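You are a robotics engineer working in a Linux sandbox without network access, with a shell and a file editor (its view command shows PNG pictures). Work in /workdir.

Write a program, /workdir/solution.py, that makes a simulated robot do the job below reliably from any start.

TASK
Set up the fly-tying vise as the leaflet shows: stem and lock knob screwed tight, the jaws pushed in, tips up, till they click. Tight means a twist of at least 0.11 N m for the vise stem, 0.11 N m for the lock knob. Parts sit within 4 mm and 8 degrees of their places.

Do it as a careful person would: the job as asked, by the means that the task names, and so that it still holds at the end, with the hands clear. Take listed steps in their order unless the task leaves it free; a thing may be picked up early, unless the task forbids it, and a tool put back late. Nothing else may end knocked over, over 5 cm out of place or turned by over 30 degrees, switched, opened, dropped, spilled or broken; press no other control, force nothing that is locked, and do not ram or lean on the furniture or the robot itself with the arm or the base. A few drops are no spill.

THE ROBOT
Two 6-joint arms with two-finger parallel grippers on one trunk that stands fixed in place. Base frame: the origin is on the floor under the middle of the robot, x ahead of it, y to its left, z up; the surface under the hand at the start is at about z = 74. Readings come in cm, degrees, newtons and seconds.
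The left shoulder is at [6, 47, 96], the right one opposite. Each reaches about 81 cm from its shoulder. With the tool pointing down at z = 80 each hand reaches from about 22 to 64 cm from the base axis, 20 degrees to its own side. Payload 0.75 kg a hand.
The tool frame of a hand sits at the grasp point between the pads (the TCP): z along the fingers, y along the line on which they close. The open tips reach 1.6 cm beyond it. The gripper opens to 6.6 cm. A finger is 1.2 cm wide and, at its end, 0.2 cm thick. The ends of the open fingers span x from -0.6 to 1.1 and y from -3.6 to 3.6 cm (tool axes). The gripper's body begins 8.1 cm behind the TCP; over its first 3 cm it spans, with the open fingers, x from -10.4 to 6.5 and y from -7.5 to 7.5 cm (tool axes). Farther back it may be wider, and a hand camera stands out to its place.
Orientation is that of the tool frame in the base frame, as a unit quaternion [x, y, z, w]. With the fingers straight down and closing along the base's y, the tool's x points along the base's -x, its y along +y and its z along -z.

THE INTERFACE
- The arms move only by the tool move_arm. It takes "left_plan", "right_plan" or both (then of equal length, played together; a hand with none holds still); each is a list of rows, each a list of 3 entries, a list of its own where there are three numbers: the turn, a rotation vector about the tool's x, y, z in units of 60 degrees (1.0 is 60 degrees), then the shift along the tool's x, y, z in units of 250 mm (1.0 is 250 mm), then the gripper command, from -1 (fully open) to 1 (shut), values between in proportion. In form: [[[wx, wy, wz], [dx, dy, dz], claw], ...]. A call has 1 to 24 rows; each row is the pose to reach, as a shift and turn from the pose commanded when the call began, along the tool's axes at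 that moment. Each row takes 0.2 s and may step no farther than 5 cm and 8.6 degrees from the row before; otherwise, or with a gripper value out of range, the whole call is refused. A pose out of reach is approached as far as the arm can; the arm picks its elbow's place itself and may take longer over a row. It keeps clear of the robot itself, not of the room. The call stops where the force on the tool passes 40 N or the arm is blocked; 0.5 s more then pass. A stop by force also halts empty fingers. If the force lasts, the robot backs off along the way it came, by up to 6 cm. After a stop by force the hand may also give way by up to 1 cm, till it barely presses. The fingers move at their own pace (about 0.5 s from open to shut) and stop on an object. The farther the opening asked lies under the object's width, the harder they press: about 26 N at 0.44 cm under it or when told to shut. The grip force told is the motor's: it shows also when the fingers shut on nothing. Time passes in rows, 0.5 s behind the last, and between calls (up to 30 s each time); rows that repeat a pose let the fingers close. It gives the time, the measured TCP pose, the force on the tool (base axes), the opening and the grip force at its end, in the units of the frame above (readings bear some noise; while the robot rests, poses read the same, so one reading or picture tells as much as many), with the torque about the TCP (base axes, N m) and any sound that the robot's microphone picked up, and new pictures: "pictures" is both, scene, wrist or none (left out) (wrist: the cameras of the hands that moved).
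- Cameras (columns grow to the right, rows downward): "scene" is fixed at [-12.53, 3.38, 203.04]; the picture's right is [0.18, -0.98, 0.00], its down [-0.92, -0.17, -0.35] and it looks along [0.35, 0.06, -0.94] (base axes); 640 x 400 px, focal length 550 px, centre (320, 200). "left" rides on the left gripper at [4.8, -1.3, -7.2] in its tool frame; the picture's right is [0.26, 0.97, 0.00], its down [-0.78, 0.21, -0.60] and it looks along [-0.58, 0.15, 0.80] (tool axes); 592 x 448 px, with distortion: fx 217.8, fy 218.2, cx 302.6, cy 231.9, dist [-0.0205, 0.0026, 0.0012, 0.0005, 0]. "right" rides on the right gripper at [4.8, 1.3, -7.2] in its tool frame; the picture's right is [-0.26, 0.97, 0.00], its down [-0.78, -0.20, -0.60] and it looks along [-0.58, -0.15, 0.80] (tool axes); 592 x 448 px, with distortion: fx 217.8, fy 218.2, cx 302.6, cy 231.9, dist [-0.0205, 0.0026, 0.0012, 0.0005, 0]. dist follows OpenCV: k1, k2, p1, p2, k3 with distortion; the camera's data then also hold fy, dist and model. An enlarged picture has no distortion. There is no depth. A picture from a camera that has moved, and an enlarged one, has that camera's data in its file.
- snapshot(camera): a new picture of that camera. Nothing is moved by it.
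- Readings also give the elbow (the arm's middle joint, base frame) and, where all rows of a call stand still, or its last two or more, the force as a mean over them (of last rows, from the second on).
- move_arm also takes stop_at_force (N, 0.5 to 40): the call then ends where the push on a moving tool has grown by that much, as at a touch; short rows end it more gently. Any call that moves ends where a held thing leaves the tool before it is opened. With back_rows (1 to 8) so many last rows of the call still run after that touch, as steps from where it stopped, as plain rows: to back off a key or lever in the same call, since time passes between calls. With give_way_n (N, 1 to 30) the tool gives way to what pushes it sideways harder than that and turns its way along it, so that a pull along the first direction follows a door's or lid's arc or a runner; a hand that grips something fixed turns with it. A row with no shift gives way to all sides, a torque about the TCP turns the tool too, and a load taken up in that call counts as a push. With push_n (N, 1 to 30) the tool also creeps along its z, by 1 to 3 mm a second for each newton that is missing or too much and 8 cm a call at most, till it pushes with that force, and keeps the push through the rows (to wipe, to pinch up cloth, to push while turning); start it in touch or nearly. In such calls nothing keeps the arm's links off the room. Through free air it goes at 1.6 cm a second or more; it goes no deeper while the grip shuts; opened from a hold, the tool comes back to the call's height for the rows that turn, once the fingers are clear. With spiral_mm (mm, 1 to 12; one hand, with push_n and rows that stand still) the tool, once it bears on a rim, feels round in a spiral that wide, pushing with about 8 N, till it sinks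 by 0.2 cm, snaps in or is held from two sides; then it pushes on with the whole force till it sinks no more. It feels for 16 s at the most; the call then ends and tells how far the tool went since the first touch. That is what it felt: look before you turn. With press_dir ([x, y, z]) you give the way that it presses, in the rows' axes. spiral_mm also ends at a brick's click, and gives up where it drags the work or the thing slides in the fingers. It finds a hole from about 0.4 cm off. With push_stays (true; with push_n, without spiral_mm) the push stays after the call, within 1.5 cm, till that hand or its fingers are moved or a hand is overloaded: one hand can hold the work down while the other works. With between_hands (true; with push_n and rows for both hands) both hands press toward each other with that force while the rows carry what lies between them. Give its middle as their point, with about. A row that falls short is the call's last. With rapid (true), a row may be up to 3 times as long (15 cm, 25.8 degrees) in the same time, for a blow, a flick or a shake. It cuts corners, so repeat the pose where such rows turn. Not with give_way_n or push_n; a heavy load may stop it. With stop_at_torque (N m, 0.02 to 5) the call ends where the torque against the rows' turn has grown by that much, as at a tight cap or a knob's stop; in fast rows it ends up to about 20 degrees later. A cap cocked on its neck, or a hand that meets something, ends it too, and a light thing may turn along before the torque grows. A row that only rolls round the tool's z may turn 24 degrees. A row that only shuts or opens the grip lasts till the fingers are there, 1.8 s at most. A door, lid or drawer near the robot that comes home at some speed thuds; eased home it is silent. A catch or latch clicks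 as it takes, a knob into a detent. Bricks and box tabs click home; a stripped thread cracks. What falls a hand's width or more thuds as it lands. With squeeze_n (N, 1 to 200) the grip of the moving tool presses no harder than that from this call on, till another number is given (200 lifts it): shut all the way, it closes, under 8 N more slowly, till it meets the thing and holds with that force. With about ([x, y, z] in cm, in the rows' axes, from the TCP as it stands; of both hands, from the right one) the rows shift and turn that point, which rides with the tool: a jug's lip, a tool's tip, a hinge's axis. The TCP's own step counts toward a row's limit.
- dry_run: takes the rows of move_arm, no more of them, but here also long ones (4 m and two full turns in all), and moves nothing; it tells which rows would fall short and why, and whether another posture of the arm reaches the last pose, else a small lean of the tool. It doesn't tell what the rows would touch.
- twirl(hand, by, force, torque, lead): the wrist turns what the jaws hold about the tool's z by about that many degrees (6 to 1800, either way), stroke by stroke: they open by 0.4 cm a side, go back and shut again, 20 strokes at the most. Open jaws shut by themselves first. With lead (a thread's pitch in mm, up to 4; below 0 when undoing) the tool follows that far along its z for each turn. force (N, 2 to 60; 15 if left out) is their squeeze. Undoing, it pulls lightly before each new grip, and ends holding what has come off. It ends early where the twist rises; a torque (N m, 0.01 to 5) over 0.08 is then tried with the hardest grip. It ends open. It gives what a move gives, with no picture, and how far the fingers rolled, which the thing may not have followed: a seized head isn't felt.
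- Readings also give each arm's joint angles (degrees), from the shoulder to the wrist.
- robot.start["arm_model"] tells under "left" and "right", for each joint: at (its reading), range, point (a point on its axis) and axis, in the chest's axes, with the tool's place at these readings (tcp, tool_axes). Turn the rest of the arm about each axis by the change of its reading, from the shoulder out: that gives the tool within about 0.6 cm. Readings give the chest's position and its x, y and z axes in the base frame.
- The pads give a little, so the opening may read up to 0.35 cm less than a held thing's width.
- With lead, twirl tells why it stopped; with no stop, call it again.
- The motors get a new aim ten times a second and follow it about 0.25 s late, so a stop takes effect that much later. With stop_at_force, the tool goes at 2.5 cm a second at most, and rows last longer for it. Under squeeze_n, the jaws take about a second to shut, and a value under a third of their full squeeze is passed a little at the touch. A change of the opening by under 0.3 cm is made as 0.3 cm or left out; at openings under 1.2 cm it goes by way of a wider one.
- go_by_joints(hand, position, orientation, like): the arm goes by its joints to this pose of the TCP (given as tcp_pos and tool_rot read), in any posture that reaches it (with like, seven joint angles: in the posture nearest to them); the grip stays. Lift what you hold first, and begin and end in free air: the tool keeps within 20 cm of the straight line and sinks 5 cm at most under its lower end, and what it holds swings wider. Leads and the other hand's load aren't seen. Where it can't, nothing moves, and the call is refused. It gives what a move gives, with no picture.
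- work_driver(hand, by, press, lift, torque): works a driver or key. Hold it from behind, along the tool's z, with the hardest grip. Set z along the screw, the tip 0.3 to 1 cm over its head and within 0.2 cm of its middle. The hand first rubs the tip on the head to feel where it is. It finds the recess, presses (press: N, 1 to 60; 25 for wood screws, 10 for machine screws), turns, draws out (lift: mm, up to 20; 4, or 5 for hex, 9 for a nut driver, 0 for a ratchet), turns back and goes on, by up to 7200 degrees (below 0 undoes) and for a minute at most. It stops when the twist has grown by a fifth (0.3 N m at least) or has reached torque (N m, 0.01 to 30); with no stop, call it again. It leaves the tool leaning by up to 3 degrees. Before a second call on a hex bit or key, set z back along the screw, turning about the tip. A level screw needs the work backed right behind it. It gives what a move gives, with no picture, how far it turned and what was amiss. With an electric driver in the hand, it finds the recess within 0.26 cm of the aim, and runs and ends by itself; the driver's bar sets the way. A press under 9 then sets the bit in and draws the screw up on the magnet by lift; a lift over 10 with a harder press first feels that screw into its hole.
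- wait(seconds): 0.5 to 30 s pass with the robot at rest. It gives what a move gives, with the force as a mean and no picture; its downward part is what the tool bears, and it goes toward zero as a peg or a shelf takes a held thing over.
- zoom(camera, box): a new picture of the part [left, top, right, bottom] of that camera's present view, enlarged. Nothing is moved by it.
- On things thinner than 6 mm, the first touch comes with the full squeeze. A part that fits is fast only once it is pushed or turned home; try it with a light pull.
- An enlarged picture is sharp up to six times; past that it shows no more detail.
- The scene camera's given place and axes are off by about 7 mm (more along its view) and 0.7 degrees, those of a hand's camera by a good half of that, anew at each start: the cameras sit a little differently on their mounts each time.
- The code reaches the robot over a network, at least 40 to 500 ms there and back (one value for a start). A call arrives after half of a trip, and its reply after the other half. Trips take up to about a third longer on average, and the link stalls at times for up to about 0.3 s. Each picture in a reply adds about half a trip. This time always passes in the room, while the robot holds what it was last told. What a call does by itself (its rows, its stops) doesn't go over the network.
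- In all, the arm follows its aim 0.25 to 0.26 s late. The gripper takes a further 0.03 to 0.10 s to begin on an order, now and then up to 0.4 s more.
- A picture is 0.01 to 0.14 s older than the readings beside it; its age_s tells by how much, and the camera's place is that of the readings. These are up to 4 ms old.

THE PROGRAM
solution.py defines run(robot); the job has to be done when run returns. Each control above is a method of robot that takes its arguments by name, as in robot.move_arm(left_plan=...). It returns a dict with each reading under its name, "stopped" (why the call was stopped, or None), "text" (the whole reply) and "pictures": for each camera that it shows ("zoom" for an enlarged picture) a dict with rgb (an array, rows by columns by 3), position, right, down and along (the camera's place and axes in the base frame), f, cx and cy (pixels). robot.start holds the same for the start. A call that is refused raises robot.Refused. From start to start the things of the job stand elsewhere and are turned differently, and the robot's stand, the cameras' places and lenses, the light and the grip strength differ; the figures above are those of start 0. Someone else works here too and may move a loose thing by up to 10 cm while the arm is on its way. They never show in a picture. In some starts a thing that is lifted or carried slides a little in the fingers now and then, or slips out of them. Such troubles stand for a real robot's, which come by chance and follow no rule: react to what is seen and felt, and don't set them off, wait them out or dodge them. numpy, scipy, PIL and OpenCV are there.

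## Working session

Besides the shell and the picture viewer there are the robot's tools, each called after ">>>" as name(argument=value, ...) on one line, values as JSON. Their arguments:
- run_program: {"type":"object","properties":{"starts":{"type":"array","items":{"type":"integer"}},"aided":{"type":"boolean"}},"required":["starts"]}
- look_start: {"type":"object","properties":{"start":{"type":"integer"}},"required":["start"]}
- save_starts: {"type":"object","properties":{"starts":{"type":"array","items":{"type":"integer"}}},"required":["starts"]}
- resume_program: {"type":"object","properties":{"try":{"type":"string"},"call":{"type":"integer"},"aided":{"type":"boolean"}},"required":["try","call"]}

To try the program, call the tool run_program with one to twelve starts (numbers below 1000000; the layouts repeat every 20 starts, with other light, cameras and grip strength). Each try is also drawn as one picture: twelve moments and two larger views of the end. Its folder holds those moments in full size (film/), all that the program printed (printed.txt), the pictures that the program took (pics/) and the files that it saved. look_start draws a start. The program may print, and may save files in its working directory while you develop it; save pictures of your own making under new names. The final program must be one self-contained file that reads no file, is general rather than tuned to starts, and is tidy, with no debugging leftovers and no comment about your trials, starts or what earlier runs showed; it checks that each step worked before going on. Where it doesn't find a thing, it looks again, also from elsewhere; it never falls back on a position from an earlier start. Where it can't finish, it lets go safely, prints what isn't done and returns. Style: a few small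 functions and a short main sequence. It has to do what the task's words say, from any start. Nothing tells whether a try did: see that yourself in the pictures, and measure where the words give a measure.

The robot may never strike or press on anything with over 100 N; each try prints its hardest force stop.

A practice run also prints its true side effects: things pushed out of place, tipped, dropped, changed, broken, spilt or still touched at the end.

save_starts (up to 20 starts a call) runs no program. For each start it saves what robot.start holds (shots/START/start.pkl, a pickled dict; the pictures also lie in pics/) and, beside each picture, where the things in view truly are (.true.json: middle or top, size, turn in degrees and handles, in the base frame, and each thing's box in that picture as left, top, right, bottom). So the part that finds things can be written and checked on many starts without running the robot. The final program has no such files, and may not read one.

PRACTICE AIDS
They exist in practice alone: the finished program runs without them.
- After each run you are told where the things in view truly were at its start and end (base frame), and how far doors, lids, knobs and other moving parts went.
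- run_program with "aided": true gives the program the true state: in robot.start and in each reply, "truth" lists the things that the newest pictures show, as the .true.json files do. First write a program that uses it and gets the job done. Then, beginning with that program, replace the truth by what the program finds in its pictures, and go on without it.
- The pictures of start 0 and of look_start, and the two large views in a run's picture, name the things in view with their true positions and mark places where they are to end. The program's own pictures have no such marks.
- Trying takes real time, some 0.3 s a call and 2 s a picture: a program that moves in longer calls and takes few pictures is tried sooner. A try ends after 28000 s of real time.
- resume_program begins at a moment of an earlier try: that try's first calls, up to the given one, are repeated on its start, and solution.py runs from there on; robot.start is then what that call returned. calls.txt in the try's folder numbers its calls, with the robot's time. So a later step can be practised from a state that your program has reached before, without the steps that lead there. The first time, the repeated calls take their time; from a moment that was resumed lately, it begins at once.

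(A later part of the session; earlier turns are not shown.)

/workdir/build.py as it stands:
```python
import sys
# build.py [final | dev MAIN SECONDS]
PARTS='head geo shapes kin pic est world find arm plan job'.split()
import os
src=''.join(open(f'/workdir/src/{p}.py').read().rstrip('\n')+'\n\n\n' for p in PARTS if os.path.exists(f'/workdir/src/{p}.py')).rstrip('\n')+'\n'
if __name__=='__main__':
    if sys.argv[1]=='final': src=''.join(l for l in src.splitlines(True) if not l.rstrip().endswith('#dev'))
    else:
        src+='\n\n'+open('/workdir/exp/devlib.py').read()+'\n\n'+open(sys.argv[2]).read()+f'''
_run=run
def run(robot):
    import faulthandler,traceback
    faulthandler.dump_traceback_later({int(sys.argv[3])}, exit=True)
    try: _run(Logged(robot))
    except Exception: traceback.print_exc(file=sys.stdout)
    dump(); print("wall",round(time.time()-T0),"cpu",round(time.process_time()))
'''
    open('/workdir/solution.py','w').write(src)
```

```bash
cd /workdir; for d in runs/04[0-2]_*; do echo $d $(grep -h "^wall" $d/printed.txt) $(stat -c %w $d | cut -c12-19) $(stat -c %y $d/log.txt | cut -c12-19); done; cat exp/devlib.py; python3 build.py dev exp/none.py 2700; python3 -c "import solution"
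```

```text
runs/040_start5 wall 465 cpu 1 05:11:46 05:19:29
runs/041_start5 wall 323 cpu 3 05:20:12 05:25:36
runs/042_start3 wall 1090 cpu 120 05:34:11 05:52:22
runs/042_start40 wall 1117 cpu 156 05:33:11 05:51:48
runs/042_start44 wall 1184 cpu 196 05:33:16 05:53:01
runs/042_start47 wall 1104 cpu 137 05:34:10 05:52:35
runs/042_start48 wall 801 cpu 135 05:33:16 05:46:37
runs/042_start49 wall 1147 cpu 146 05:34:09 05:53:17
runs/042_start51 wall 1501 cpu 239 05:33:16 05:58:18
runs/042_start53 wall 806 cpu 132 05:34:06 05:47:34
import pickle, time, sys, os
np.set_printoptions(precision=2, suppress=True, linewidth=200)
T0=time.time(); CALLS=[0]; LAST={}
def log(*a): 
    with open('log.txt','a') as f: print('[%d %.0fs]'%(CALLS[0],LAST.get('time_s',0)),*a,file=f)
class Logged:
    def __init__(self,robot): self._r=robot; self.start=robot.start; self.Refused=robot.Refused; LAST.update(robot.start)
    def __getattr__(self,name):
        def call(**k):
            CALLS[0]+=1
            r=getattr(self._r,name)(**k); LAST.update(r); TRUE.update(truth(*NAMES.values()))
            if name not in('zoom',):
                known=('time_s','left_','right_','chest')
                extra=[l for l in r['text'].split('\n') if not l.startswith(known) and 'joints allow' not in l and 'stops so far' not in l and not l.startswith('truth')]
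                if r.get('stopped'): log('   stop at',{h:r[h+'_joint angles'] for h in HANDED},{h:r[h+'_contact_force'] for h in HANDED})
                if r.get('stopped') or extra: log('   !',name,r.get('stopped'),extra)
            return r
        return call
NAMES={'vise pedestal':'pedestal','vise stem board':'stem board','vise jaws board':'jaws board','leaflet':'leaflet','clippings dish':'dish','spacer sleeve':'sleeve','bobbin cradle':'cradle','rotary head':'head','vise stem':'stem','lock knob':'knob','vise jaws':'jaws'}
def truth(*names):
    T=LAST.get('truth') or []
    if isinstance(T,dict): T=T.get('things',[])
    return {NAMES.get(t['name']):(t['centre'],t.get('yaw'),t.get('tilt')) for t in T if NAMES.get(t['name']) in names}
def draw(W,pic,k=1.5):
    im=cv2.resize(pic.rgb,None,fx=k,fy=k,interpolation=cv2.INTER_CUBIC)
    for n in W.things():
        if any(s.paint for s in W.shapes[n]):
            for u in W.outline(pic,n).pixels: cv2.circle(im,tuple(int(x) for x in np.round((u+0.5)*k-0.5)),1,(255,0,0),-1)
    return im
_look,_picture,_fit=Arm.look,Arm.picture,World.fit; FITS={}; PIC=[None]
def picture(self,points):
    PIC[0]=_picture(self,points); return PIC[0]
def fit(self,picture,name,worst=0.45):
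    r=_fit(self,picture,name,worst)
    if r is not None: FITS[name]=FITS.get(name,'')+' %.2f'%r
    return r
def state(W): return dict(W.__dict__,shapes=None)
def look(self,*spots,**k):
    if not spots: return _look(self,**k)
    name,*spots=spots
    FITS.clear(); W=self.world; before=inv(self.pose)@W.pose(name); keep=copy.deepcopy(state(W)); r=_look(self,name,*spots,**k); p=PIC[0]
    log('look',self.side,name,' |'.join(k+v for k,v in FITS.items()),'moved',offset(before,inv(self.pose)@W.pose(name))*np.repeat([1,57.3],3))
    cv2.imwrite('L%03d_%s_%s.jpg'%(CALLS[0],self.side[0],name),draw(W,p)[...,::-1])
    pickle.dump((keep,state(W),{a.side:a.gap for a in (self,self.other)},self.side,self.wood,dict(rgb=p.rgb,f=p.f,cx=p.centre[0]+.5,cy=p.centre[1]+.5)),open('L%03d.pkl'%CALLS[0],'wb'))
    return r
Arm.look,Arm.picture,World.fit=look,picture,fit
def checkpoint(arms,tag):
    log('CHECKPOINT',tag)
    pickle.dump((CALLS[0],state(arms[0].world),[{k:v for k,v in a.__dict__.items() if k not in('robot','world','other','latest')} for a in arms]),open('ck_%s.pkl'%tag,'wb'))
def restore(robot,path):
    CALLS[0],w,aa=pickle.load(open(path,'rb')); W=World(); W.__dict__.update(w,shapes=dict(SHAPES)); arms=[Arm.__new__(Arm) for _ in aa]
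    for a,d,o in zip(arms,aa,arms[::-1]): a.__dict__.update(d,robot=robot,world=W,other=o); W.hand_read(a.side,a.joints,a.gap)
    return arms
def setup(robot):
    W=World(); arms=[Arm(robot,W,s) for s in HANDED]; arms[0].other,arms[1].other=arms[::-1]
    return arms
def err(a,b): return offset(a,b)*np.repeat([1,57.3],3)
def rel(W,n,p='pedestal'): return err(np.eye(4),inv(W.pose(p))@W.pose(n))

TRUE={}
def true_rel(*names):
    """truth of parts in the true pedestal frame (centre, yaw, tilt)"""
    if 'pedestal' not in TRUE: return ''
    c,yaw,_=TRUE['pedestal']; P=frame([c[0],c[1],74])@turn(Z,yaw+PYAW)@shift(-4); out=' TRUE ped (%.1f %.1f %.1f; %s)'%(*c,yaw)
    for n in names:
        if n in TRUE and n!='pedestal': out+=' %s %s yaw %s tilt %s'%(n,apply(inv(P),TRUE[n][0]),None if TRUE[n][1] is None else round(wrap(TRUE[n][1]-yaw-PYAW)),TRUE[n][2])
    return out
PYAW=180
REC=[]; _play=Arm.play
def play(self,commands,**k):
    r=_play(self,commands,**k)
    if not r['stopped']: REC.append((self.side,self.aim.copy(),self.joints.copy(),r[self.side+'_contact_force'],r[self.side+'_wrist_torque']))
    return r
Arm.play=play
def dump(): pickle.dump(REC,open('rec.pkl','wb'))
_take_stock=take_stock
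def take_stock(world,pictures,on_vise=None):
    pickle.dump((state(world),on_vise,WOOD,[(p.side,p.eye,{k:(v[0],len(v[1]),v[1][0].points) for k,v in p.hands.items()},dict(rgb=p.rgb,f=p.f,cx=p.centre[0]+.5,cy=p.centre[1]+.5)) for p in pictures],GAPS,dict(TRUE)),open('S%03d.pkl'%CALLS[0],'wb'))
    _take_stock(world,pictures,on_vise)
WOOD={}; GAPS={}; _pic2=Arm.picture
def picture2(self,points):
    r=_pic2(self,points); WOOD[self.side]=self.wood; GAPS[self.side]=self.gap; return r
Arm.picture=picture2
```

>>> run_program(starts=[104,105,108,113,114,115,116,117,118,119,107,111], aided=true)

```text
start 104: the program ran to its end; ended at 994 s after 560 calls; force stops 0; side effects: none; picture: runs/044_start104/film.png
truly, at the start (base frame, cm): vise pedestal middle [40.6, 4.7, 75.4], turned 167.0 degrees; clippings dish middle [42.6, 31.1, 75.8], turned -61.0 degrees; spacer sleeve middle [32.1, -6.3, 74.9], turned -92.0 degrees; bobbin cradle middle [38.2, 26.7, 77.2], turned -61.0 degrees; rotary head middle [40.9, -11.3, 75.9], turned 76.0 degrees; vise stem middle [48.0, -19.5, 83.8], turned -90.0 degrees; lock knob middle [39.0, -24.6, 75.0], turned 75.0 degrees; vise jaws middle [49.1, 32.0, 77.2], turned 110.0 degrees; vise stem board middle [44.0, -14.5, 75.0], turned -90.0 degrees; vise jaws board middle [43.6, 29.6, 74.9], turned -61.0 degrees; leaflet middle [71.0, 0.0, 87.3], turned -89.0 degrees
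truly, at the end (base frame, cm): vise pedestal middle [40.5, 4.5, 75.4], turned 168.0 degrees; clippings dish middle [40.2, 4.5, 79.6], turned 168.0 degrees; spacer sleeve middle [36.6, 5.3, 83.9], turned 108.0 degrees; bobbin cradle middle [39.6, 0.0, 89.3], turned 119.0 degrees; rotary head middle [36.0, 4.0, 91.4], turned -16.0 degrees; vise stem middle [36.6, 5.3, 84.6], turned -99.0 degrees; lock knob middle [36.6, 5.3, 93.3], turned -141.0 degrees; vise jaws middle [42.7, 4.4, 92.0], turned 75.0 degrees; vise jaws board middle [43.7, 29.7, 74.9], turned -61.0 degrees
TROUBLE the knob is not where it was
wall 1494 cpu 192

start 105: the program ran to its end; ended at 1158 s after 561 calls; force stops 0; side effects: none; picture: runs/044_start105/film.png
truly, at the start (base frame, cm): vise pedestal middle [45.2, 12.2, 75.4], turned -1.0 degrees; clippings dish middle [44.3, 41.1, 75.8], turned -80.0 degrees; spacer sleeve middle [51.3, -1.2, 78.0], turned -99.0 degrees; bobbin cradle middle [38.7, 38.4, 77.2], turned -80.0 degrees; rotary head middle [40.9, -6.3, 75.9], turned 71.0 degrees; vise stem middle [48.0, -14.5, 83.8], turned -90.0 degrees; lock knob middle [41.1, -19.5, 74.9], turned 84.0 degrees; vise jaws middle [50.9, 39.9, 77.2], turned 91.0 degrees; vise jaws board middle [44.8, 39.4, 74.9], turned -80.0 degrees; vise stem board middle [44.0, -9.5, 75.0], turned -90.0 degrees; leaflet middle [68.1, 4.5, 87.3], turned -92.0 degrees
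truly, at the end (base frame, cm): vise pedestal middle [44.6, 13.0, 75.4], turned 1.0 degrees; clippings dish middle [44.9, 12.9, 79.6], turned 2.0 degrees; spacer sleeve middle [48.6, 13.1, 83.9], turned -154.0 degrees; bobbin cradle middle [44.4, 17.6, 89.3], turned -47.0 degrees; rotary head middle [49.0, 14.4, 91.4], turned 162.0 degrees; vise stem middle [48.6, 13.1, 84.6], turned -1.0 degrees; lock knob middle [48.6, 13.1, 93.3], turned -153.0 degrees; vise jaws middle [42.4, 13.2, 92.0], turned 109.0 degrees; vise jaws board middle [44.8, 39.4, 74.9], turned -80.0 degrees
TROUBLE the left arm was stopped: stopped in row 5 (left hand): the held thing left the tool; the commanded pose is now the measured one
TROUBLE the left arm was stopped: stopped in row 3 (left hand): the held thing left the tool; the commanded pose is now the measured one
TROUBLE a move was refused: row 1 steps farther than a row can; nothing moved
wall 1533 cpu 194

start 108: the program ran to its end; ended at 745 s after 448 calls; force stops 0; side effects: none; picture: runs/044_start108/film.png
truly, at the start (base frame, cm): vise pedestal middle [38.9, 6.0, 75.4], turned -148.0 degrees; clippings dish middle [36.4, 32.7, 75.8], turned -76.0 degrees; spacer sleeve middle [44.7, -10.3, 78.0], turned -94.0 degrees; bobbin cradle middle [31.0, 29.6, 77.2], turned -76.0 degrees; rotary head middle [36.9, -11.6, 75.9], turned 69.0 degrees; vise stem middle [43.4, -20.2, 83.8], turned -94.0 degrees; lock knob middle [29.8, -6.1, 74.7], turned -168.0 degrees; vise jaws middle [43.0, 31.9, 77.2], turned 95.0 degrees; vise stem board middle [39.8, -14.9, 75.0], turned -94.0 degrees; vise jaws board middle [37.0, 31.0, 74.9], turned -76.0 degrees; leaflet middle [64.8, 3.2, 87.3], turned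 -96.0 degrees
truly, at the end (base frame, cm): vise pedestal middle [38.9, 6.0, 75.4], turned -148.0 degrees; clippings dish middle [38.6, 5.9, 79.6], turned -147.0 degrees; spacer sleeve middle [35.5, 3.9, 83.9], turned -113.0 degrees; bobbin cradle middle [41.3, 2.2, 89.3], turned 164.0 degrees; rotary head middle [35.9, 2.6, 91.4], turned 31.0 degrees; vise stem middle [35.5, 3.9, 84.6], turned 31.0 degrees; lock knob middle [35.5, 3.9, 93.3], turned 107.0 degrees; vise jaws middle [40.8, 7.1, 92.0], turned 117.0 degrees; vise jaws board middle [37.0, 31.0, 74.9], turned -76.0 degrees
wall 1157 cpu 134

start 113: the program ran to its end; ended at 846 s after 519 calls; force stops 1, the hardest at 40 N; side effects: none; picture: runs/044_start113/film.png
truly, at the start (base frame, cm): vise pedestal middle [35.5, 14.6, 75.4], turned 100.0 degrees; clippings dish middle [52.6, 36.4, 75.4], turned 179.0 degrees; spacer sleeve middle [32.6, 0.4, 77.2], turned 41.0 degrees; bobbin cradle middle [32.4, 36.9, 77.2], turned -78.0 degrees; rotary head middle [37.8, -6.9, 75.9], turned 77.0 degrees; vise stem middle [44.7, -15.3, 83.8], turned -92.0 degrees; lock knob middle [35.7, -16.0, 75.5], turned -92.0 degrees; vise jaws middle [44.5, 38.9, 77.2], turned 88.0 degrees; vise stem board middle [40.9, -10.2, 75.0], turned -92.0 degrees; vise jaws board middle [38.5, 38.2, 74.9], turned -78.0 degrees; leaflet middle [66.4, 5.1, 87.3], turned -83.0 degrees
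truly, at the end (base frame, cm): vise pedestal middle [35.6, 14.7, 75.4], turned 100.0 degrees; clippings dish middle [35.6, 14.9, 79.6], turned 102.0 degrees; spacer sleeve middle [34.9, 18.6, 83.9], turned 34.0 degrees; bobbin cradle middle [31.0, 13.9, 89.3], turned 50.0 degrees; rotary head middle [33.5, 18.6, 91.4], turned -80.0 degrees; vise stem middle [34.9, 18.6, 84.6], turned 20.0 degrees; lock knob middle [34.9, 18.6, 93.3], turned -167.0 degrees; vise jaws middle [36.7, 12.7, 92.0], turned -160.0 degrees; vise jaws board middle [38.5, 38.2, 74.9], turned -78.0 degrees
TROUBLE the right arm was stopped: stopped in row 3 (right hand): the force on the tool passed its limit at 40 N (the readings are from after the stop); the commanded pose is now the measured one
TROUBLE there is no free way for the right arm
wall 1375 cpu 180

start 114: the program ran to its end; ended at 921 s after 443 calls; force stops 0; side effects: none; picture: runs/044_start114/film.png
truly, at the start (base frame, cm): vise pedestal middle [47.9, 12.7, 75.4], turned -153.0 degrees; clippings dish middle [58.9, 40.0, 75.0], turned -42.0 degrees; spacer sleeve middle [48.0, -0.4, 78.0], turned -150.0 degrees; bobbin cradle middle [36.9, 37.4, 77.2], turned -88.0 degrees; rotary head middle [41.3, -7.0, 75.9], turned 90.0 degrees; vise stem middle [50.3, -13.0, 83.8], turned -75.0 degrees; lock knob middle [42.4, -13.8, 75.5], turned -58.0 degrees; vise jaws middle [49.1, 37.2, 77.2], turned 83.0 degrees; vise stem board middle [45.2, -9.2, 75.0], turned -75.0 degrees; vise jaws board middle [43.1, 37.6, 74.9], turned -88.0 degrees; leaflet middle [71.2, 10.7, 87.3], turned -95.0 degrees
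truly, at the end (base frame, cm): vise pedestal middle [47.8, 12.6, 75.4], turned -152.0 degrees; clippings dish middle [47.6, 12.6, 79.6], turned -152.0 degrees; spacer sleeve middle [44.3, 10.8, 83.9], turned 131.0 degrees; bobbin cradle middle [50.0, 8.6, 89.7], turned 158.0 degrees; rotary head middle [44.6, 9.4, 91.4], turned 19.0 degrees; vise stem middle [44.3, 10.8, 84.6], turned 26.0 degrees; lock knob middle [44.3, 10.8, 93.3], turned -140.0 degrees; vise jaws middle [49.9, 13.5, 92.0], turned 75.0 degrees; vise jaws board middle [43.1, 37.6, 74.9], turned -88.0 degrees
TROUBLE the head is not where it was
wall 1332 cpu 143

start 115: the program ran to its end; ended at 776 s after 501 calls; force stops 0; side effects: none; picture: runs/044_start115/film.png
truly, at the start (base frame, cm): vise pedestal middle [41.3, 9.4, 75.4], turned -31.0 degrees; clippings dish middle [37.7, 33.6, 75.8], turned -97.0 degrees; spacer sleeve middle [43.9, -8.9, 78.0], turned -92.0 degrees; bobbin cradle middle [31.5, 32.7, 77.2], turned -97.0 degrees; rotary head middle [36.2, -10.5, 75.9], turned 71.0 degrees; vise stem middle [43.1, -18.9, 83.8], turned -92.0 degrees; lock knob middle [34.8, -24.4, 75.2], turned -6.0 degrees; vise jaws middle [43.5, 30.5, 77.2], turned 74.0 degrees; vise stem board middle [39.3, -13.8, 75.0], turned -92.0 degrees; vise jaws board middle [37.7, 31.9, 74.9], turned -97.0 degrees; leaflet middle [65.3, 10.7, 87.3], turned -100.0 degrees
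truly, at the end (base frame, cm): vise pedestal middle [41.3, 9.4, 75.4], turned -31.0 degrees; clippings dish middle [41.6, 9.3, 79.6], turned -33.0 degrees; spacer sleeve middle [44.7, 7.3, 83.9], turned -109.0 degrees; bobbin cradle middle [43.7, 13.3, 89.4], turned -80.0 degrees; rotary head middle [45.7, 8.3, 91.4], turned 145.0 degrees; vise stem middle [44.7, 7.3, 84.6], turned -122.0 degrees; lock knob middle [44.7, 7.3, 93.3], turned 178.0 degrees; vise jaws middle [39.1, 10.7, 91.9], turned 149.0 degrees; vise jaws board middle [37.7, 31.9, 74.9], turned -97.0 degrees
wall 1201 cpu 132

start 116: the program ran to its end; ended at 981 s after 508 calls; force stops 0; side effects: none; picture: runs/044_start116/film.png
truly, at the start (base frame, cm): vise pedestal middle [45.1, 11.5, 75.4], turned 19.0 degrees; clippings dish middle [41.6, 38.3, 75.8], turned -125.0 degrees; spacer sleeve middle [42.9, -15.2, 78.0], turned -6.0 degrees; bobbin cradle middle [55.7, 46.9, 76.1], turned -81.0 degrees; rotary head middle [40.6, -7.2, 75.9], turned 77.0 degrees; vise stem middle [47.9, -15.2, 83.8], turned -89.0 degrees; lock knob middle [49.8, 0.8, 74.7], turned -19.0 degrees; vise jaws middle [45.4, 32.8, 77.2], turned 37.0 degrees; vise stem board middle [43.8, -10.3, 75.0], turned -89.0 degrees; vise jaws board middle [40.8, 36.7, 74.9], turned -125.0 degrees; leaflet middle [68.3, 5.0, 87.3], turned -83.0 degrees
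truly, at the end (base frame, cm): vise pedestal middle [45.4, 11.5, 75.4], turned 17.0 degrees; clippings dish middle [45.5, 11.8, 79.6], turned 14.0 degrees; spacer sleeve middle [49.2, 12.7, 83.9], turned 45.0 degrees; bobbin cradle middle [44.1, 16.1, 89.3], turned -34.0 degrees; rotary head middle [49.3, 14.1, 91.4], turned 175.0 degrees; vise stem middle [49.2, 12.7, 84.6], turned 12.0 degrees; lock knob middle [49.2, 12.7, 93.3], turned -106.0 degrees; vise jaws middle [43.1, 11.4, 92.0], turned -90.0 degrees; vise jaws board middle [40.8, 36.7, 74.9], turned -125.0 degrees
TROUBLE there is no way to take the dish
TROUBLE the left arm was stopped: stopped in row 1 (left hand): the held thing left the tool; the commanded pose is now the measured one
TROUBLE the left arm was stopped: stopped in row 1 (left hand): the held thing left the tool; the commanded pose is now the measured one
wall 1428 cpu 197

start 117: the program ran to its end; ended at 806 s after 471 calls; force stops 0; side effects: none; picture: runs/044_start117/film.png
truly, at the start (base frame, cm): vise pedestal middle [36.3, 16.0, 75.4], turned -178.0 degrees; clippings dish middle [53.7, 48.2, 75.0], turned 66.0 degrees; spacer sleeve middle [44.9, 4.7, 78.0], turned -106.0 degrees; bobbin cradle middle [34.9, 43.8, 76.9], turned -171.0 degrees; rotary head middle [36.0, 0.1, 75.9], turned 69.0 degrees; vise stem middle [42.7, -8.4, 83.8], turned -93.0 degrees; lock knob middle [37.5, -10.9, 75.5], turned -93.0 degrees; vise jaws middle [43.9, 41.8, 77.2], turned 77.0 degrees; vise stem board middle [38.9, -3.2, 75.0], turned -93.0 degrees; vise jaws board middle [38.0, 42.9, 74.9], turned -95.0 degrees; leaflet middle [66.0, 11.9, 87.3], turned -76.0 degrees
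truly, at the end (base frame, cm): vise pedestal middle [36.2, 16.0, 75.4], turned -178.0 degrees; clippings dish middle [35.9, 15.8, 79.6], turned 180.0 degrees; spacer sleeve middle [32.2, 15.8, 83.9], turned 0.0 degrees; bobbin cradle middle [36.3, 11.3, 89.3], turned 132.0 degrees; rotary head middle [31.8, 14.6, 91.4], turned -10.0 degrees; vise stem middle [32.2, 15.9, 84.6], turned 177.0 degrees; lock knob middle [32.2, 15.9, 93.3], turned -129.0 degrees; vise jaws middle [38.4, 15.5, 92.0], turned -92.0 degrees; vise jaws board middle [38.0, 42.9, 74.9], turned -95.0 degrees
wall 1280 cpu 155

start 118: the program ran to its end; ended at 1318 s after 690 calls; force stops 0; side effects: none; picture: runs/044_start118/film.png
truly, at the start (base frame, cm): vise pedestal middle [42.7, 1.1, 75.4], turned -178.0 degrees; clippings dish middle [41.1, 28.3, 75.8], turned -90.0 degrees; spacer sleeve middle [50.2, -11.7, 78.0], turned 12.0 degrees; bobbin cradle middle [41.5, 14.1, 76.5], turned 144.0 degrees; rotary head middle [43.2, -16.5, 75.9], turned 75.0 degrees; vise stem middle [50.1, -24.9, 83.8], turned -92.0 degrees; lock knob middle [39.8, -24.0, 75.5], turned -17.0 degrees; vise jaws middle [47.3, 26.0, 77.2], turned 75.0 degrees; vise jaws board middle [41.3, 26.5, 74.9], turned -90.0 degrees; leaflet middle [65.8, 6.6, 87.3], turned -90.0 degrees; vise stem board middle [46.2, -19.8, 75.0], turned -92.0 degrees
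truly, at the end (base frame, cm): vise pedestal middle [40.7, 3.5, 75.4], turned -175.0 degrees; clippings dish middle [40.5, 3.3, 79.6], turned -177.0 degrees; spacer sleeve middle [36.7, 3.2, 83.9], turned 69.0 degrees; bobbin cradle middle [41.0, -1.2, 89.3], turned 134.0 degrees; rotary head middle [37.4, 1.9, 91.4], turned 25.0 degrees; vise stem middle [36.7, 3.2, 84.6], turned -46.0 degrees; lock knob middle [36.7, 3.2, 93.3], turned -46.0 degrees; vise jaws middle [41.3, 7.4, 92.0], turned -17.0 degrees; vise jaws board middle [41.3, 26.5, 74.9], turned -90.0 degrees; vise stem board middle [46.3, -19.8, 75.0], turned -92.0 degrees
TROUBLE the right arm was stopped: stopped in row 1 (right hand): the held thing left the tool; the commanded pose is now the measured one
TROUBLE the jaws does not go in
wall 1818 cpu 238

start 119: the program ran to its end; ended at 809 s after 505 calls; force stops 0; side effects: none; picture: runs/044_start119/film.png
truly, at the start (base frame, cm): vise pedestal middle [41.1, 16.8, 75.4], turned -89.0 degrees; clippings dish middle [40.3, 41.9, 75.8], turned -105.0 degrees; spacer sleeve middle [29.8, 1.6, 77.2], turned 3.0 degrees; bobbin cradle middle [34.1, 41.8, 77.2], turned -105.0 degrees; rotary head middle [41.2, -1.5, 75.9], turned 59.0 degrees; vise stem middle [45.1, -11.6, 83.8], turned -110.0 degrees; lock knob middle [33.5, -11.4, 75.5], turned -157.0 degrees; vise jaws middle [45.7, 38.0, 77.2], turned 66.0 degrees; vise stem board middle [43.0, -5.5, 75.0], turned -110.0 degrees; vise jaws board middle [40.0, 40.1, 74.9], turned -105.0 degrees; leaflet middle [65.9, 25.0, 87.3], turned -88.0 degrees
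truly, at the end (base frame, cm): vise pedestal middle [41.0, 16.4, 75.4], turned -90.0 degrees; clippings dish middle [41.2, 16.2, 79.6], turned -94.0 degrees; spacer sleeve middle [40.9, 12.4, 83.9], turned 33.0 degrees; bobbin cradle middle [45.7, 16.3, 89.3], turned -141.0 degrees; rotary head middle [42.3, 12.0, 91.4], turned 94.0 degrees; vise stem middle [41.0, 12.4, 84.6], turned -5.0 degrees; lock knob middle [41.0, 12.4, 93.3], turned 127.0 degrees; vise jaws middle [41.5, 18.6, 92.0], turned 162.0 degrees; vise jaws board middle [40.0, 40.1, 74.9], turned -105.0 degrees
TROUBLE the left arm was stopped: stopped in row 3 (left hand): the held thing left the tool; the commanded pose is now the measured one
TROUBLE the left arm was stopped: stopped in row 1 (left hand): the held thing left the tool; the commanded pose is now the measured one
wall 1224 cpu 157

start 107: the program ran to its end; ended at 786 s after 468 calls; force stops 0; side effects: none; picture: runs/044_start107/film.png
truly, at the start (base frame, cm): vise pedestal middle [40.4, 18.3, 75.4], turned -11.0 degrees; clippings dish middle [31.6, 43.1, 75.8], turned 31.0 degrees; spacer sleeve middle [34.5, -8.6, 78.0], turned -75.0 degrees; bobbin cradle middle [36.2, 34.1, 76.9], turned 175.0 degrees; rotary head middle [36.5, -1.3, 75.9], turned 78.0 degrees; vise stem middle [43.4, -9.7, 83.8], turned -92.0 degrees; lock knob middle [35.6, -14.9, 75.2], turned 175.0 degrees; vise jaws middle [42.9, 41.3, 77.2], turned 75.0 degrees; vise stem board middle [39.6, -4.6, 75.0], turned -92.0 degrees
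truly, at the end (base frame, cm): vise pedestal middle [40.4, 18.4, 75.4], turned -11.0 degrees; clippings dish middle [40.6, 18.2, 79.6], turned -10.0 degrees; spacer sleeve middle [44.3, 17.6, 83.9], turned -87.0 degrees; bobbin cradle middle [41.1, 22.8, 89.3], turned -58.0 degrees; rotary head middle [45.0, 18.8, 91.4], turned 162.0 degrees; vise stem middle [44.4, 17.6, 84.6], turned -103.0 degrees; lock knob middle [44.3, 17.6, 93.3], turned 16.0 degrees; vise jaws middle [38.3, 18.9, 92.0], turned -105.0 degrees; vise jaws board middle [37.0, 42.4, 74.9], turned -94.0 degrees
TROUBLE the left arm was stopped: stopped in row 5 (left hand): the held thing left the tool; the commanded pose is now the measured one
wall 1176 cpu 139

start 111: the program ran to its end; ended at 795 s after 482 calls; force stops 0; side effects: none; picture: runs/044_start111/film.png
truly, at the start (base frame, cm): vise pedestal middle [42.4, 6.2, 75.4], turned 36.0 degrees; clippings dish middle [45.9, 35.7, 75.8], turned -107.0 degrees; bobbin cradle middle [39.7, 35.9, 77.2], turned -107.0 degrees; rotary head middle [40.9, -11.3, 75.9], turned 71.0 degrees; vise stem middle [48.0, -19.5, 83.8], turned -90.0 degrees; lock knob middle [42.9, -18.6, 75.5], turned 57.0 degrees; vise jaws middle [51.2, 31.7, 77.2], turned 64.0 degrees; vise stem board middle [44.0, -14.5, 75.0], turned -90.0 degrees; vise jaws board middle [45.6, 34.0, 74.9], turned -107.0 degrees; leaflet middle [72.2, 1.8, 87.3], turned -92.0 degrees
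truly, at the end (base frame, cm): vise pedestal middle [42.4, 6.0, 75.4], turned 38.0 degrees; clippings dish middle [42.4, 6.3, 79.6], turned 34.0 degrees; spacer sleeve middle [45.5, 8.4, 83.9], turned -105.0 degrees; bobbin cradle middle [39.6, 9.6, 89.3], turned -12.0 degrees; rotary head middle [45.1, 9.7, 91.4], turned -158.0 degrees; vise stem middle [45.5, 8.4, 84.6], turned -146.0 degrees; lock knob middle [45.5, 8.4, 93.3], turned 155.0 degrees; vise jaws middle [40.4, 4.9, 92.0], turned 128.0 degrees; vise jaws board middle [45.6, 34.0, 74.9], turned -107.0 degrees
wall 1153 cpu 134
```

```bash
cd /workdir; grep -v "look \|CHECKPOINT" runs/044_start118/log.txt | sed -n 12,110p | cut -c1-260
```

```text
[26 59s] grip pedestal 2.7 [-0.45 -0.07  3.31]
[32 66s] pulled [-1.12  1.56  0.  ] [-1.11  1.7  -0.  ]  TRUE ped (41.6 2.6 75.4; 180.0)
[36 74s] square [(0.45, -1), (0.58, 44), (0.36, -5), (0.26, -2), (0.23, -1), (0.25, 0), (0.32, 1)] {'stem': ([50.1, -24.9, 83.8], -92.0, 0)}
[36 74s] plan stem right 0.55 [-0.04  0.16  6.61] tilt 34
[43 87s] grip stem 1.13 [3.9  0.19 5.28]
[49 97s] square [(0.45, -4), (0.55, 41), (0.5, -34), (0.26, -5), (0.24, -5), (0.27, -4), (0.52, 26)] {'stem': ([37.7, 2.8, 88.4], -96.0, 1)}
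[55 105s] backed stem [ 0.51 -0.18  1.53 -0.08 -0.45 -0.64] [ 0.2  0.9 -0.2]
[58 111s] peck stem [ 0.29 -0.21  0.5  -0.53 -0.46 -0.22] sunk -1.00 trim [0. 0. 0.] [-1.0, -2.2, 8.8]  TRUE ped (41.6 2.6 75.4; 180.0) stem [ 0.2 -0.1 11.6] yaw -95 tilt 1
[61 114s] backed stem [ 0.09  0.04  1.25  0.02 -0.06 -0.42] [ 1.3  1.6 -3.1]
[64 120s] peck stem [ 0.01 -0.01  0.    0.11 -0.2  -0.64] sunk 0.50 trim [-0.1   0.07  0.  ] [0.4, 0.5, 4.1]  TRUE ped (41.6 2.5 75.4; -180.0) stem [ 0.   0.  11.1] yaw -95 tilt 0
[80 156s] straddle [-0.13 -0.04 -0.14  0.12  0.25  0.1 ] [-0.    0.   -0.01 -0.12  0.17 -0.17]  TRUE ped (41.6 2.5 75.4; -180.0) stem [ 0.   0.  11.1] yaw -95 tilt 0
[85 161s] idle 0.01
[89 165s] turn 45 twist 0.02 lag -0.7 gap 0.74 z 92.60 [37.44  2.84 92.92] [-0.03] {'stem': ([37.5, 2.6, 85.1], -121.0, 0)} {'pedestal': ([41.5, 2.6, 75.4], 179.0, 0)}
[96 179s] turn 322 twist 0.07 lag -0.9 gap 0.76 z 92.58 [37.4   2.89 92.92] [-0.05] {'stem': ([37.4, 2.6, 85.0], -39.0, 0)} {'pedestal': ([41.5, 2.5, 75.4], 179.0, 0)}
[106 200s] turn 592 twist 0.06 lag -0.8 gap 0.74 z 92.74 [37.43  2.88 92.92] [0.04] {'stem': ([37.4, 2.6, 84.9], 51.0, 0)} {'pedestal': ([41.5, 2.5, 75.4], 179.0, 0)}
[112 212s] turn 861 twist 0.04 lag -0.5 gap 0.76 z 92.99 [37.43  2.81 92.92] [-0.05] {'stem': ([37.4, 2.6, 84.8], 141.0, 0)} {'pedestal': ([41.4, 2.5, 75.4], 179.0, 0)}
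[119 226s] turn 1131 twist 0.07 lag -0.5 gap 0.74 z 92.74 [37.44  2.84 92.92] [-0.01] {'stem': ([37.4, 2.6, 84.7], -129.0, 0)} {'pedestal': ([41.4, 2.5, 75.4], 179.0, 0)}
[126 240s] turn 1370 twist 0.05 lag -0.7 gap 0.76 z 93.04 [37.42  2.87 92.92] [-0.] {'stem': ([37.4, 2.6, 84.6], -9.0, 0)} {'pedestal': ([41.4, 2.5, 75.4], 179.0, 0)}
[133 250s] turn 1384 twist 0.07 lag -0.2 gap 0.74 z 93.06 [37.42  2.85 92.92] [0.08] {'stem': ([37.4, 2.6, 84.6], -24.0, 0)} {'pedestal': ([41.4, 2.5, 75.4], 179.0, 0)}
[134 251s] turn 1398 twist 0.04 lag -0.4 gap 0.74 z 93.06 [37.42  2.85 92.92] [0.08] {'stem': ([37.4, 2.6, 84.6], -38.0, 0)} {'pedestal': ([41.4, 2.5, 75.4], 179.0, 0)}
[135 252s] turn 1412 twist 0.02 lag -0.5 gap 0.74 z 93.06 [37.42  2.85 92.92] [0.07] {'stem': ([37.4, 2.6, 84.6], -52.0, 0)} {'pedestal': ([41.4, 2.5, 75.4], 179.0, 0)}
[136 253s] turn 1426 twist 0.07 lag -0.4 gap 0.74 z 93.05 [37.41  2.85 92.92] [0.07] {'stem': ([37.4, 2.6, 84.6], -66.0, 0)} {'pedestal': ([41.4, 2.5, 75.4], 179.0, 0)}
[137 254s] turn 1440 twist 0.13 lag -0.7 gap 0.74 z 93.05 [37.43  2.85 92.92] [0.08] {'stem': ([37.4, 2.6, 84.6], -79.0, 0)} {'pedestal': ([41.4, 2.5, 75.4], 179.0, 0)}
[138 255s] turn 1444 twist 0.19 lag -0.6 gap 0.74 z 93.04 [37.43  2.85 92.92] [0.1] {'stem': ([37.4, 2.6, 84.6], -83.0, 0)} {'pedestal': ([41.4, 2.5, 75.4], 179.0, 0)}
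[139 256s] turn 1448 twist 0.20 lag -0.5 gap 0.74 z 93.05 [37.43  2.85 92.92] [0.09] {'stem': ([37.4, 2.6, 84.6], -86.0, 0)} {'pedestal': ([41.4, 2.5, 75.4], 179.0, 0)}
[140 258s] hand yaw 4.0
[146 267s] tight stem False {'stem'} [ 0.01 -0.02  1.77 -0.09 -0.    4.94]  TRUE ped (41.4 2.5 75.4; 179.0) stem [-0.    0.03 10.6 ] yaw -85 tilt 0 head [  6.13 -18.97   1.9 ] yaw 86 tilt 90 dish [ 3.25 25.79  1.8 ] yaw -89 tilt 0 cradle [ 3.9 11.6  2.5] yaw 1
[146 267s] plan dish left 2.13 [-0.8   0.46  1.72] tilt -42
[154 289s] grip dish 2.11 [-0.45  0.13  1.7 ]
[164 307s] backed dish [ 0.05  0.11 15.45  0.52 -0.22 -0.24] [ 1.  -0.2  1.3]
[167 313s] peck dish [-0.14  0.3  13.71  0.9   0.39  0.21] sunk 1.09 trim [0. 0. 0.] [0.9, -0.7, 5.8]  TRUE ped (41.4 2.5 75.4; 179.0) dish [ 3.59  0.49 19.3 ] yaw -177 tilt 1
[168 317s] guide dish [-0.02 -0.13 12.66  0.03 -0.08 -0.07] [ 0.6 -0.1  0.8]
[169 319s] guide dish [ 0.05 -0.05 11.64  0.1  -0.16 -0.03] [ 0.5 -0.6  1.7]
[170 322s] guide dish [ 0.01 -0.13 10.56  0.08 -0.31  0.12] [-0.1 -0.3  0.6]
[171 327s] guide dish [-0.01 -0.07  3.49 -0.05 -0.03 -0.14] [ 1.5 -2.4  1.1]
[172 331s] guide dish [ 0.05 -0.07 -0.03 -0.28 -0.48  0.24] [-2.   4.2  9. ]
[175 332s] lay dish [ 0.02 -0.   -0.04 -0.19  0.15  0.67] [-2.9, 4.7, 7.9]  TRUE ped (41.4 2.5 75.4; 179.0) dish [3.8 0.2 5.6] yaw -177 tilt 0
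[179 338s] laid dish [-0.05 -0.01 -0.01 -0.73  2.38  0.45]  TRUE ped (41.4 2.5 75.4; 179.0) dish [3.8 0.2 5.5] yaw -177 tilt 2
[179 338s] plan sleeve right 0.45 [0.   0.18 5.58] tilt 24
[188 359s] grip sleeve 1.69 [2.38 0.27 4.99]
[191 362s]    stop at {'left': [10.0, -26.2, 0.0, 110.8, -0.1, 85.0, 10.3], 'right': [32.0, 41.4, 0.0, 72.2, 23.6, 54.1, -55.7]} {'left': [1.1, -0.2, 0.2], 'right': [0.3, -0.4, -2.0]}
[191 362s]    ! move_arm stopped in row 1 (right hand): the held thing left the tool; the commanded pose is now the measured one ['stopped in row 1 (right hand): the held thing left the tool; the commanded pose is now the measured one']
[191 362s] TROUBLE the right arm was stopped: stopped in row 1 (right hand): the held thing left the tool; the commanded pose is now the measured one
[201 374s] discover jaws [-0.13, -0.17, -0.15, -0.25, -0.25, -0.14] ('table', array([ 88.  , -30.94,  74.75, -52.39,  90.74, -90.74])) {'jaws': ([47.3, 26.0, 77.2], 74.0, 90)}
[201 374s] discover sleeve [0.76, -0.14, -0.64, -0.33, -0.21, -0.27, -0.24, -0.23, -0.25, -0.25] ('table', array([ 50.65, -11.37,  74.54,  -1.12,   0.86,   5.91])) {'sleeve': ([50.5, -11.8, 78.0], 4.0, 0)}
[201 374s] plan sleeve right 0.45 [0.18 0.   5.58] tilt 24
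[208 388s] grip sleeve 1.71 [ 2.89 -0.33  4.96]
[218 405s] backed sleeve [-0.09 -0.21 13.33  0.4  -0.59 -0.09] [-0.9  0.3  0.1]
[221 411s] peck sleeve [-0.35 -0.12 11.7   0.06  1.21  0.11] sunk 1.10 trim [0. 0. 0.] [2.6, 3.2, 1.1]  TRUE ped (41.4 2.5 75.4; 179.0) sleeve [ 0.1  -0.17 21.5 ] yaw 73 tilt 2
[222 415s] guide sleeve [ 0.03 -0.05 10.59 -0.15  0.26  0.29] [ 2.   3.2 -0.1]
[223 417s] guide sleeve [-0.02 -0.06  9.65 -0.17  0.17 -0.02] [ 2.2  2.3 -0.2]
[224 420s] guide sleeve [-0.03  0.    8.87 -0.11  0.01  0.06] [-0.6 -1.2 -0.4]
[225 425s] guide sleeve [ 0.07  0.1   1.73 -0.09  0.02  0.12] [0.6 0.2 1.2]
[226 428s] guide sleeve [ 0.1   0.11  0.02 -0.01  0.06  0.09] [-3.3 -4.2  8.8]
[229 429s] lay sleeve [ 0.02 -0.   -0.13  0.83  0.08 -0.26] [-2.3, -2.9, 11.0]  TRUE ped (41.4 2.5 75.4; 179.0) sleeve [0.1  0.03 9.9 ] yaw 70 tilt 0
[233 435s] laid sleeve [ 0.02  0.01 -0.14  0.4   0.8  -0.06]  TRUE ped (41.4 2.5 75.4; 179.0) sleeve [-0.    0.03  9.9 ] yaw 69 tilt 0
[233 435s] plan cradle left 0.82 [ 0.01 -0.    1.92] tilt 12
[241 453s] grip cradle 2.07 [ 0.74 -0.03  1.85]
[251 469s] backed cradle [-0.13  0.01  7.03 -0.    0.64  0.13] [ 2.5 -3.9 -0.7]
[254 474s] peck cradle [-0.34  0.03  5.23  0.19  0.78  0.18] sunk 1.07 trim [0. 0. 0.] [0.6, -0.7, 2.4]  TRUE ped (41.4 2.5 75.4; 179.0) cradle [ 3.87 -4.2  20.7 ] yaw 132 tilt 0
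[255 479s] guide cradle [ 0.09  0.09  4.31  0.17 -0.45 -0.1 ] [0.1 0.5 1.1]
[256 481s] guide cradle [ 0.08  0.04  3.39  0.08 -0.27  0.03] [0.  0.6 0.5]
[257 484s] guide cradle [ 0.05  0.01  2.61 -0.02 -0.66  0.07] [ 1.1 -2.1  0.7]
[258 487s] guide cradle [ 0.15  0.02  0.04  0.04 -0.88  0.21] [-1.6  1.   9.5]
[261 488s] lay cradle [ 0.04  0.01 -0.08  1.41  0.32  0.04] [-1.1, 1.5, 9.2]  TRUE ped (41.4 2.5 75.4; 179.0) cradle [ 4.08 -4.5  15.6 ] yaw 132 tilt 1
[265 494s] laid cradle [-0.03  0.03 -0.07 -0.92  2.37 -0.49]  TRUE ped (41.4 2.5 75.4; 179.0) cradle [ 4.08 -4.5  15.3 ] yaw 132 tilt 2
[265 494s] plan head right 1.33 [-0.52  0.    1.53] tilt -50
[274 514s] grip head 2.36 [-0.83 -0.09  1.3 ]
[285 539s] backed head [ 0.02 -0.21  3.95 -0.8   2.34 -2.49] [-1.  -4.2 -2.1]
[288 544s] peck head [ 0.09  0.25  3.05  0.08 -0.7  -1.4 ] sunk -0.05 trim [0. 0. 0.] [-0.4, -1.1, 8.6]  TRUE ped (41.4 2.5 75.4; 179.0) head [-0.18 -0.97 20.5 ] yaw 138 tilt 89
[291 549s] peck head [-0.18 -0.12  2.43 -0.23  1.06 -2.31] sunk 0.57 trim [0. 0. 0.] [1.6, 1.8, 6.8]  TRUE ped (41.4 2.5 75.4; 179.0) head [-0.38 -1.38 19.9 ] yaw 63 tilt 91
[292 554s] guide head [ 0.07 -0.1   1.76 -0.11 -0.1  -0.6 ] [-0.5  0.3  1.7]
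[293 556s] guide head [ 0.1  -0.03  1.58  0.14 -0.62 -0.64] [-5.1 -7.   7.7]
[297 562s] wiggle head [-0.07 -0.09  1.75 -0.02  0.42 -1.27] [ 0.2 -1.1  6.7]  TRUE ped (41.4 2.5 75.4; 179.0) head [-0.18 -1.27 19.3 ] yaw 96 tilt 90
[298 565s] guide head [ 0.05  0.07  1.87  0.42 -1.07 -1.28] [-5.9 -5.2 11. ]
[302 572s] wiggle head [-0.08 -0.18  1.05  0.08  0.98 -2.49] [1.1 3.5 1.9]  TRUE ped (41.4 2.5 75.4; 179.0) head [-0.18 -1.27 18.6 ] yaw 96 tilt 90
[303 574s] guide head [-0.03 -0.03  0.97  0.01 -0.88 -2.1 ] [-6.3 -6.1  9.4]
[307 580s] wiggle head [-0.09 -0.08 -0.01 -0.32  0.95 -1.94] [1.2 1.9 1.6]  TRUE ped (41.4 2.5 75.4; 179.0) head [-0.18 -1.37 17.4 ] yaw -74 tilt 90
[308 582s] guide head [-0.04 -0.06  0.03  0.06  0.1  -2.03] [-1.1 -2.7  1.6]
[311 583s] lay head [ 0.    0.02 -0.01  0.66 -0.52 -0.33] [-1.5, -2.1, 0.9]  TRUE ped (41.4 2.5 75.4; 179.0) head [-0.18 -1.37 17.4 ] yaw -127 tilt 89
[315 590s] laid head [-0.01  0.05 -0.07  1.22 -0.25 -1.74]  TRUE ped (41.4 2.5 75.4; 179.0) head [-0.28 -1.37 17.4 ] yaw -15 tilt 90
[315 590s] plan knob right 1.19 [ 0.14 -0.25  2.13] tilt 24
[323 612s] grip knob 2.27 [ 0.71 -0.11  1.95]
[333 628s] backed knob [-0.01  0.02  1.17 -0.21 -0.58  0.15] [-0.2 -0.6  0.6]
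[336 634s] peck knob [ 0.02 -0.   -0.01  0.03  0.05  0.17] sunk 0.28 trim [0. 0. 0.] [-2.4, -2.5, 8.5]  TRUE ped (41.4 2.5 75.4; 179.0) knob [ 0.1   0.03 19.9 ] yaw -67 tilt 0
[354 673s] straddle [-0.03 -0.04 -0.29 -0.18  0.01  0.01] [-0.06 -0.03 -0.02  0.27 -0.37 -0.4 ]  TRUE ped (41.4 2.5 75.4; 179.0) knob [-0.    0.03 19.9 ] yaw -67 tilt 0
[359 678s] idle 0.03
[366 690s] turn 222 twist 0.00 lag -0.6 gap 2.30 z 94.68 [37.46  2.91 94.84] [0.12] {'knob': ([37.4, 2.6, 93.8], 65.0, 0)} {'pedestal': ([41.4, 2.5, 75.4], 179.0, 0)}
[372 702s] turn 491 twist 0.04 lag -0.7 gap 2.29 z 94.75 [37.42  2.93 94.85] [-0.] {'knob': ([37.5, 2.6, 93.7], 156.0, 0)} {'pedestal': ([41.4, 2.5, 75.4], 179.0, 0)}
[378 714s] turn 760 twist 0.04 lag -0.7 gap 2.29 z 94.75 [37.43  2.92 94.85] [-0.05] {'knob': ([37.5, 2.6, 93.6], -113.0, 0)} {'pedestal': ([41.4, 2.5, 75.4], 179.0, 0)}
[386 731s] turn 1030 twist 0.06 lag -0.2 gap 2.29 z 94.66 [37.44  2.91 94.85] [0.07] {'knob': ([37.4, 2.6, 93.6], -23.0, 0)} {'pedestal': ([41.4, 2.5, 75.4], 179.0, 0)}
[395 750s] turn 1299 twist 0.00 lag -0.6 gap 2.29 z 94.43 [37.4   2.95 94.85] [-0.03] {'knob': ([37.4, 2.6, 93.5], 67.0, 0)} {'pedestal': ([41.4, 2.5, 75.4], 179.0, 0)}
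[402 764s] turn 1568 twist 0.04 lag -0.8 gap 2.29 z 95.01 [37.4   2.93 94.85] [-0.02] {'knob': ([37.4, 2.6, 93.4], 158.0, 0)} {'pedestal': ([41.4, 2.5, 75.4], 179.0, 0)}
[408 776s] turn 1837 twist 0.02 lag -0.7 gap 2.30 z 94.57 [37.38  2.95 94.85] [-0.01] {'knob': ([37.4, 2.6, 93.3], -113.0, 0)} {'pedestal': ([41.4, 2.5, 75.4], 179.0, 0)}
[415 791s] turn 2090 twist 0.04 lag -0.8 gap 2.29 z 94.84 [37.36  2.93 94.85] [0.02] {'knob': ([37.4, 2.6, 93.3], -6.0, 0)} {'pedestal': ([41.4, 2.5, 75.4], 179.0, 0)}
[422 802s] turn 2104 twist 0.05 lag -0.4 gap 2.25 z 94.71 [37.36  2.93 94.85] [0.07] {'knob': ([37.4, 2.6, 93.3], -20.0, 0)} {'pedestal': ([41.4, 2.5, 75.4], 179.0, 0)}
[423 803s] turn 2118 twist 0.04 lag -0.6 gap 2.25 z 94.70 [37.35  2.94 94.85] [0.09] {'knob': ([37.4, 2.6, 93.3], -34.0, 0)} {'pedestal': ([41.4, 2.5, 75.4], 179.0, 0)}
[424 804s] turn 2132 twist 0.04 lag -0.6 gap 2.25 z 94.70 [37.34  2.96 94.85] [0.09] {'knob': ([37.4, 2.6, 93.3], -48.0, 0)} {'pedestal': ([41.4, 2.5, 75.4], 179.0, 0)}
[425 805s] turn 2146 twist 0.06 lag -0.6 gap 2.25 z 94.70 [37.34  2.98 94.85] [0.1] {'knob': ([37.4, 2.6, 93.3], -62.0, 0)} {'pedestal': ([41.4, 2.5, 75.4], 179.0, 0)}
```

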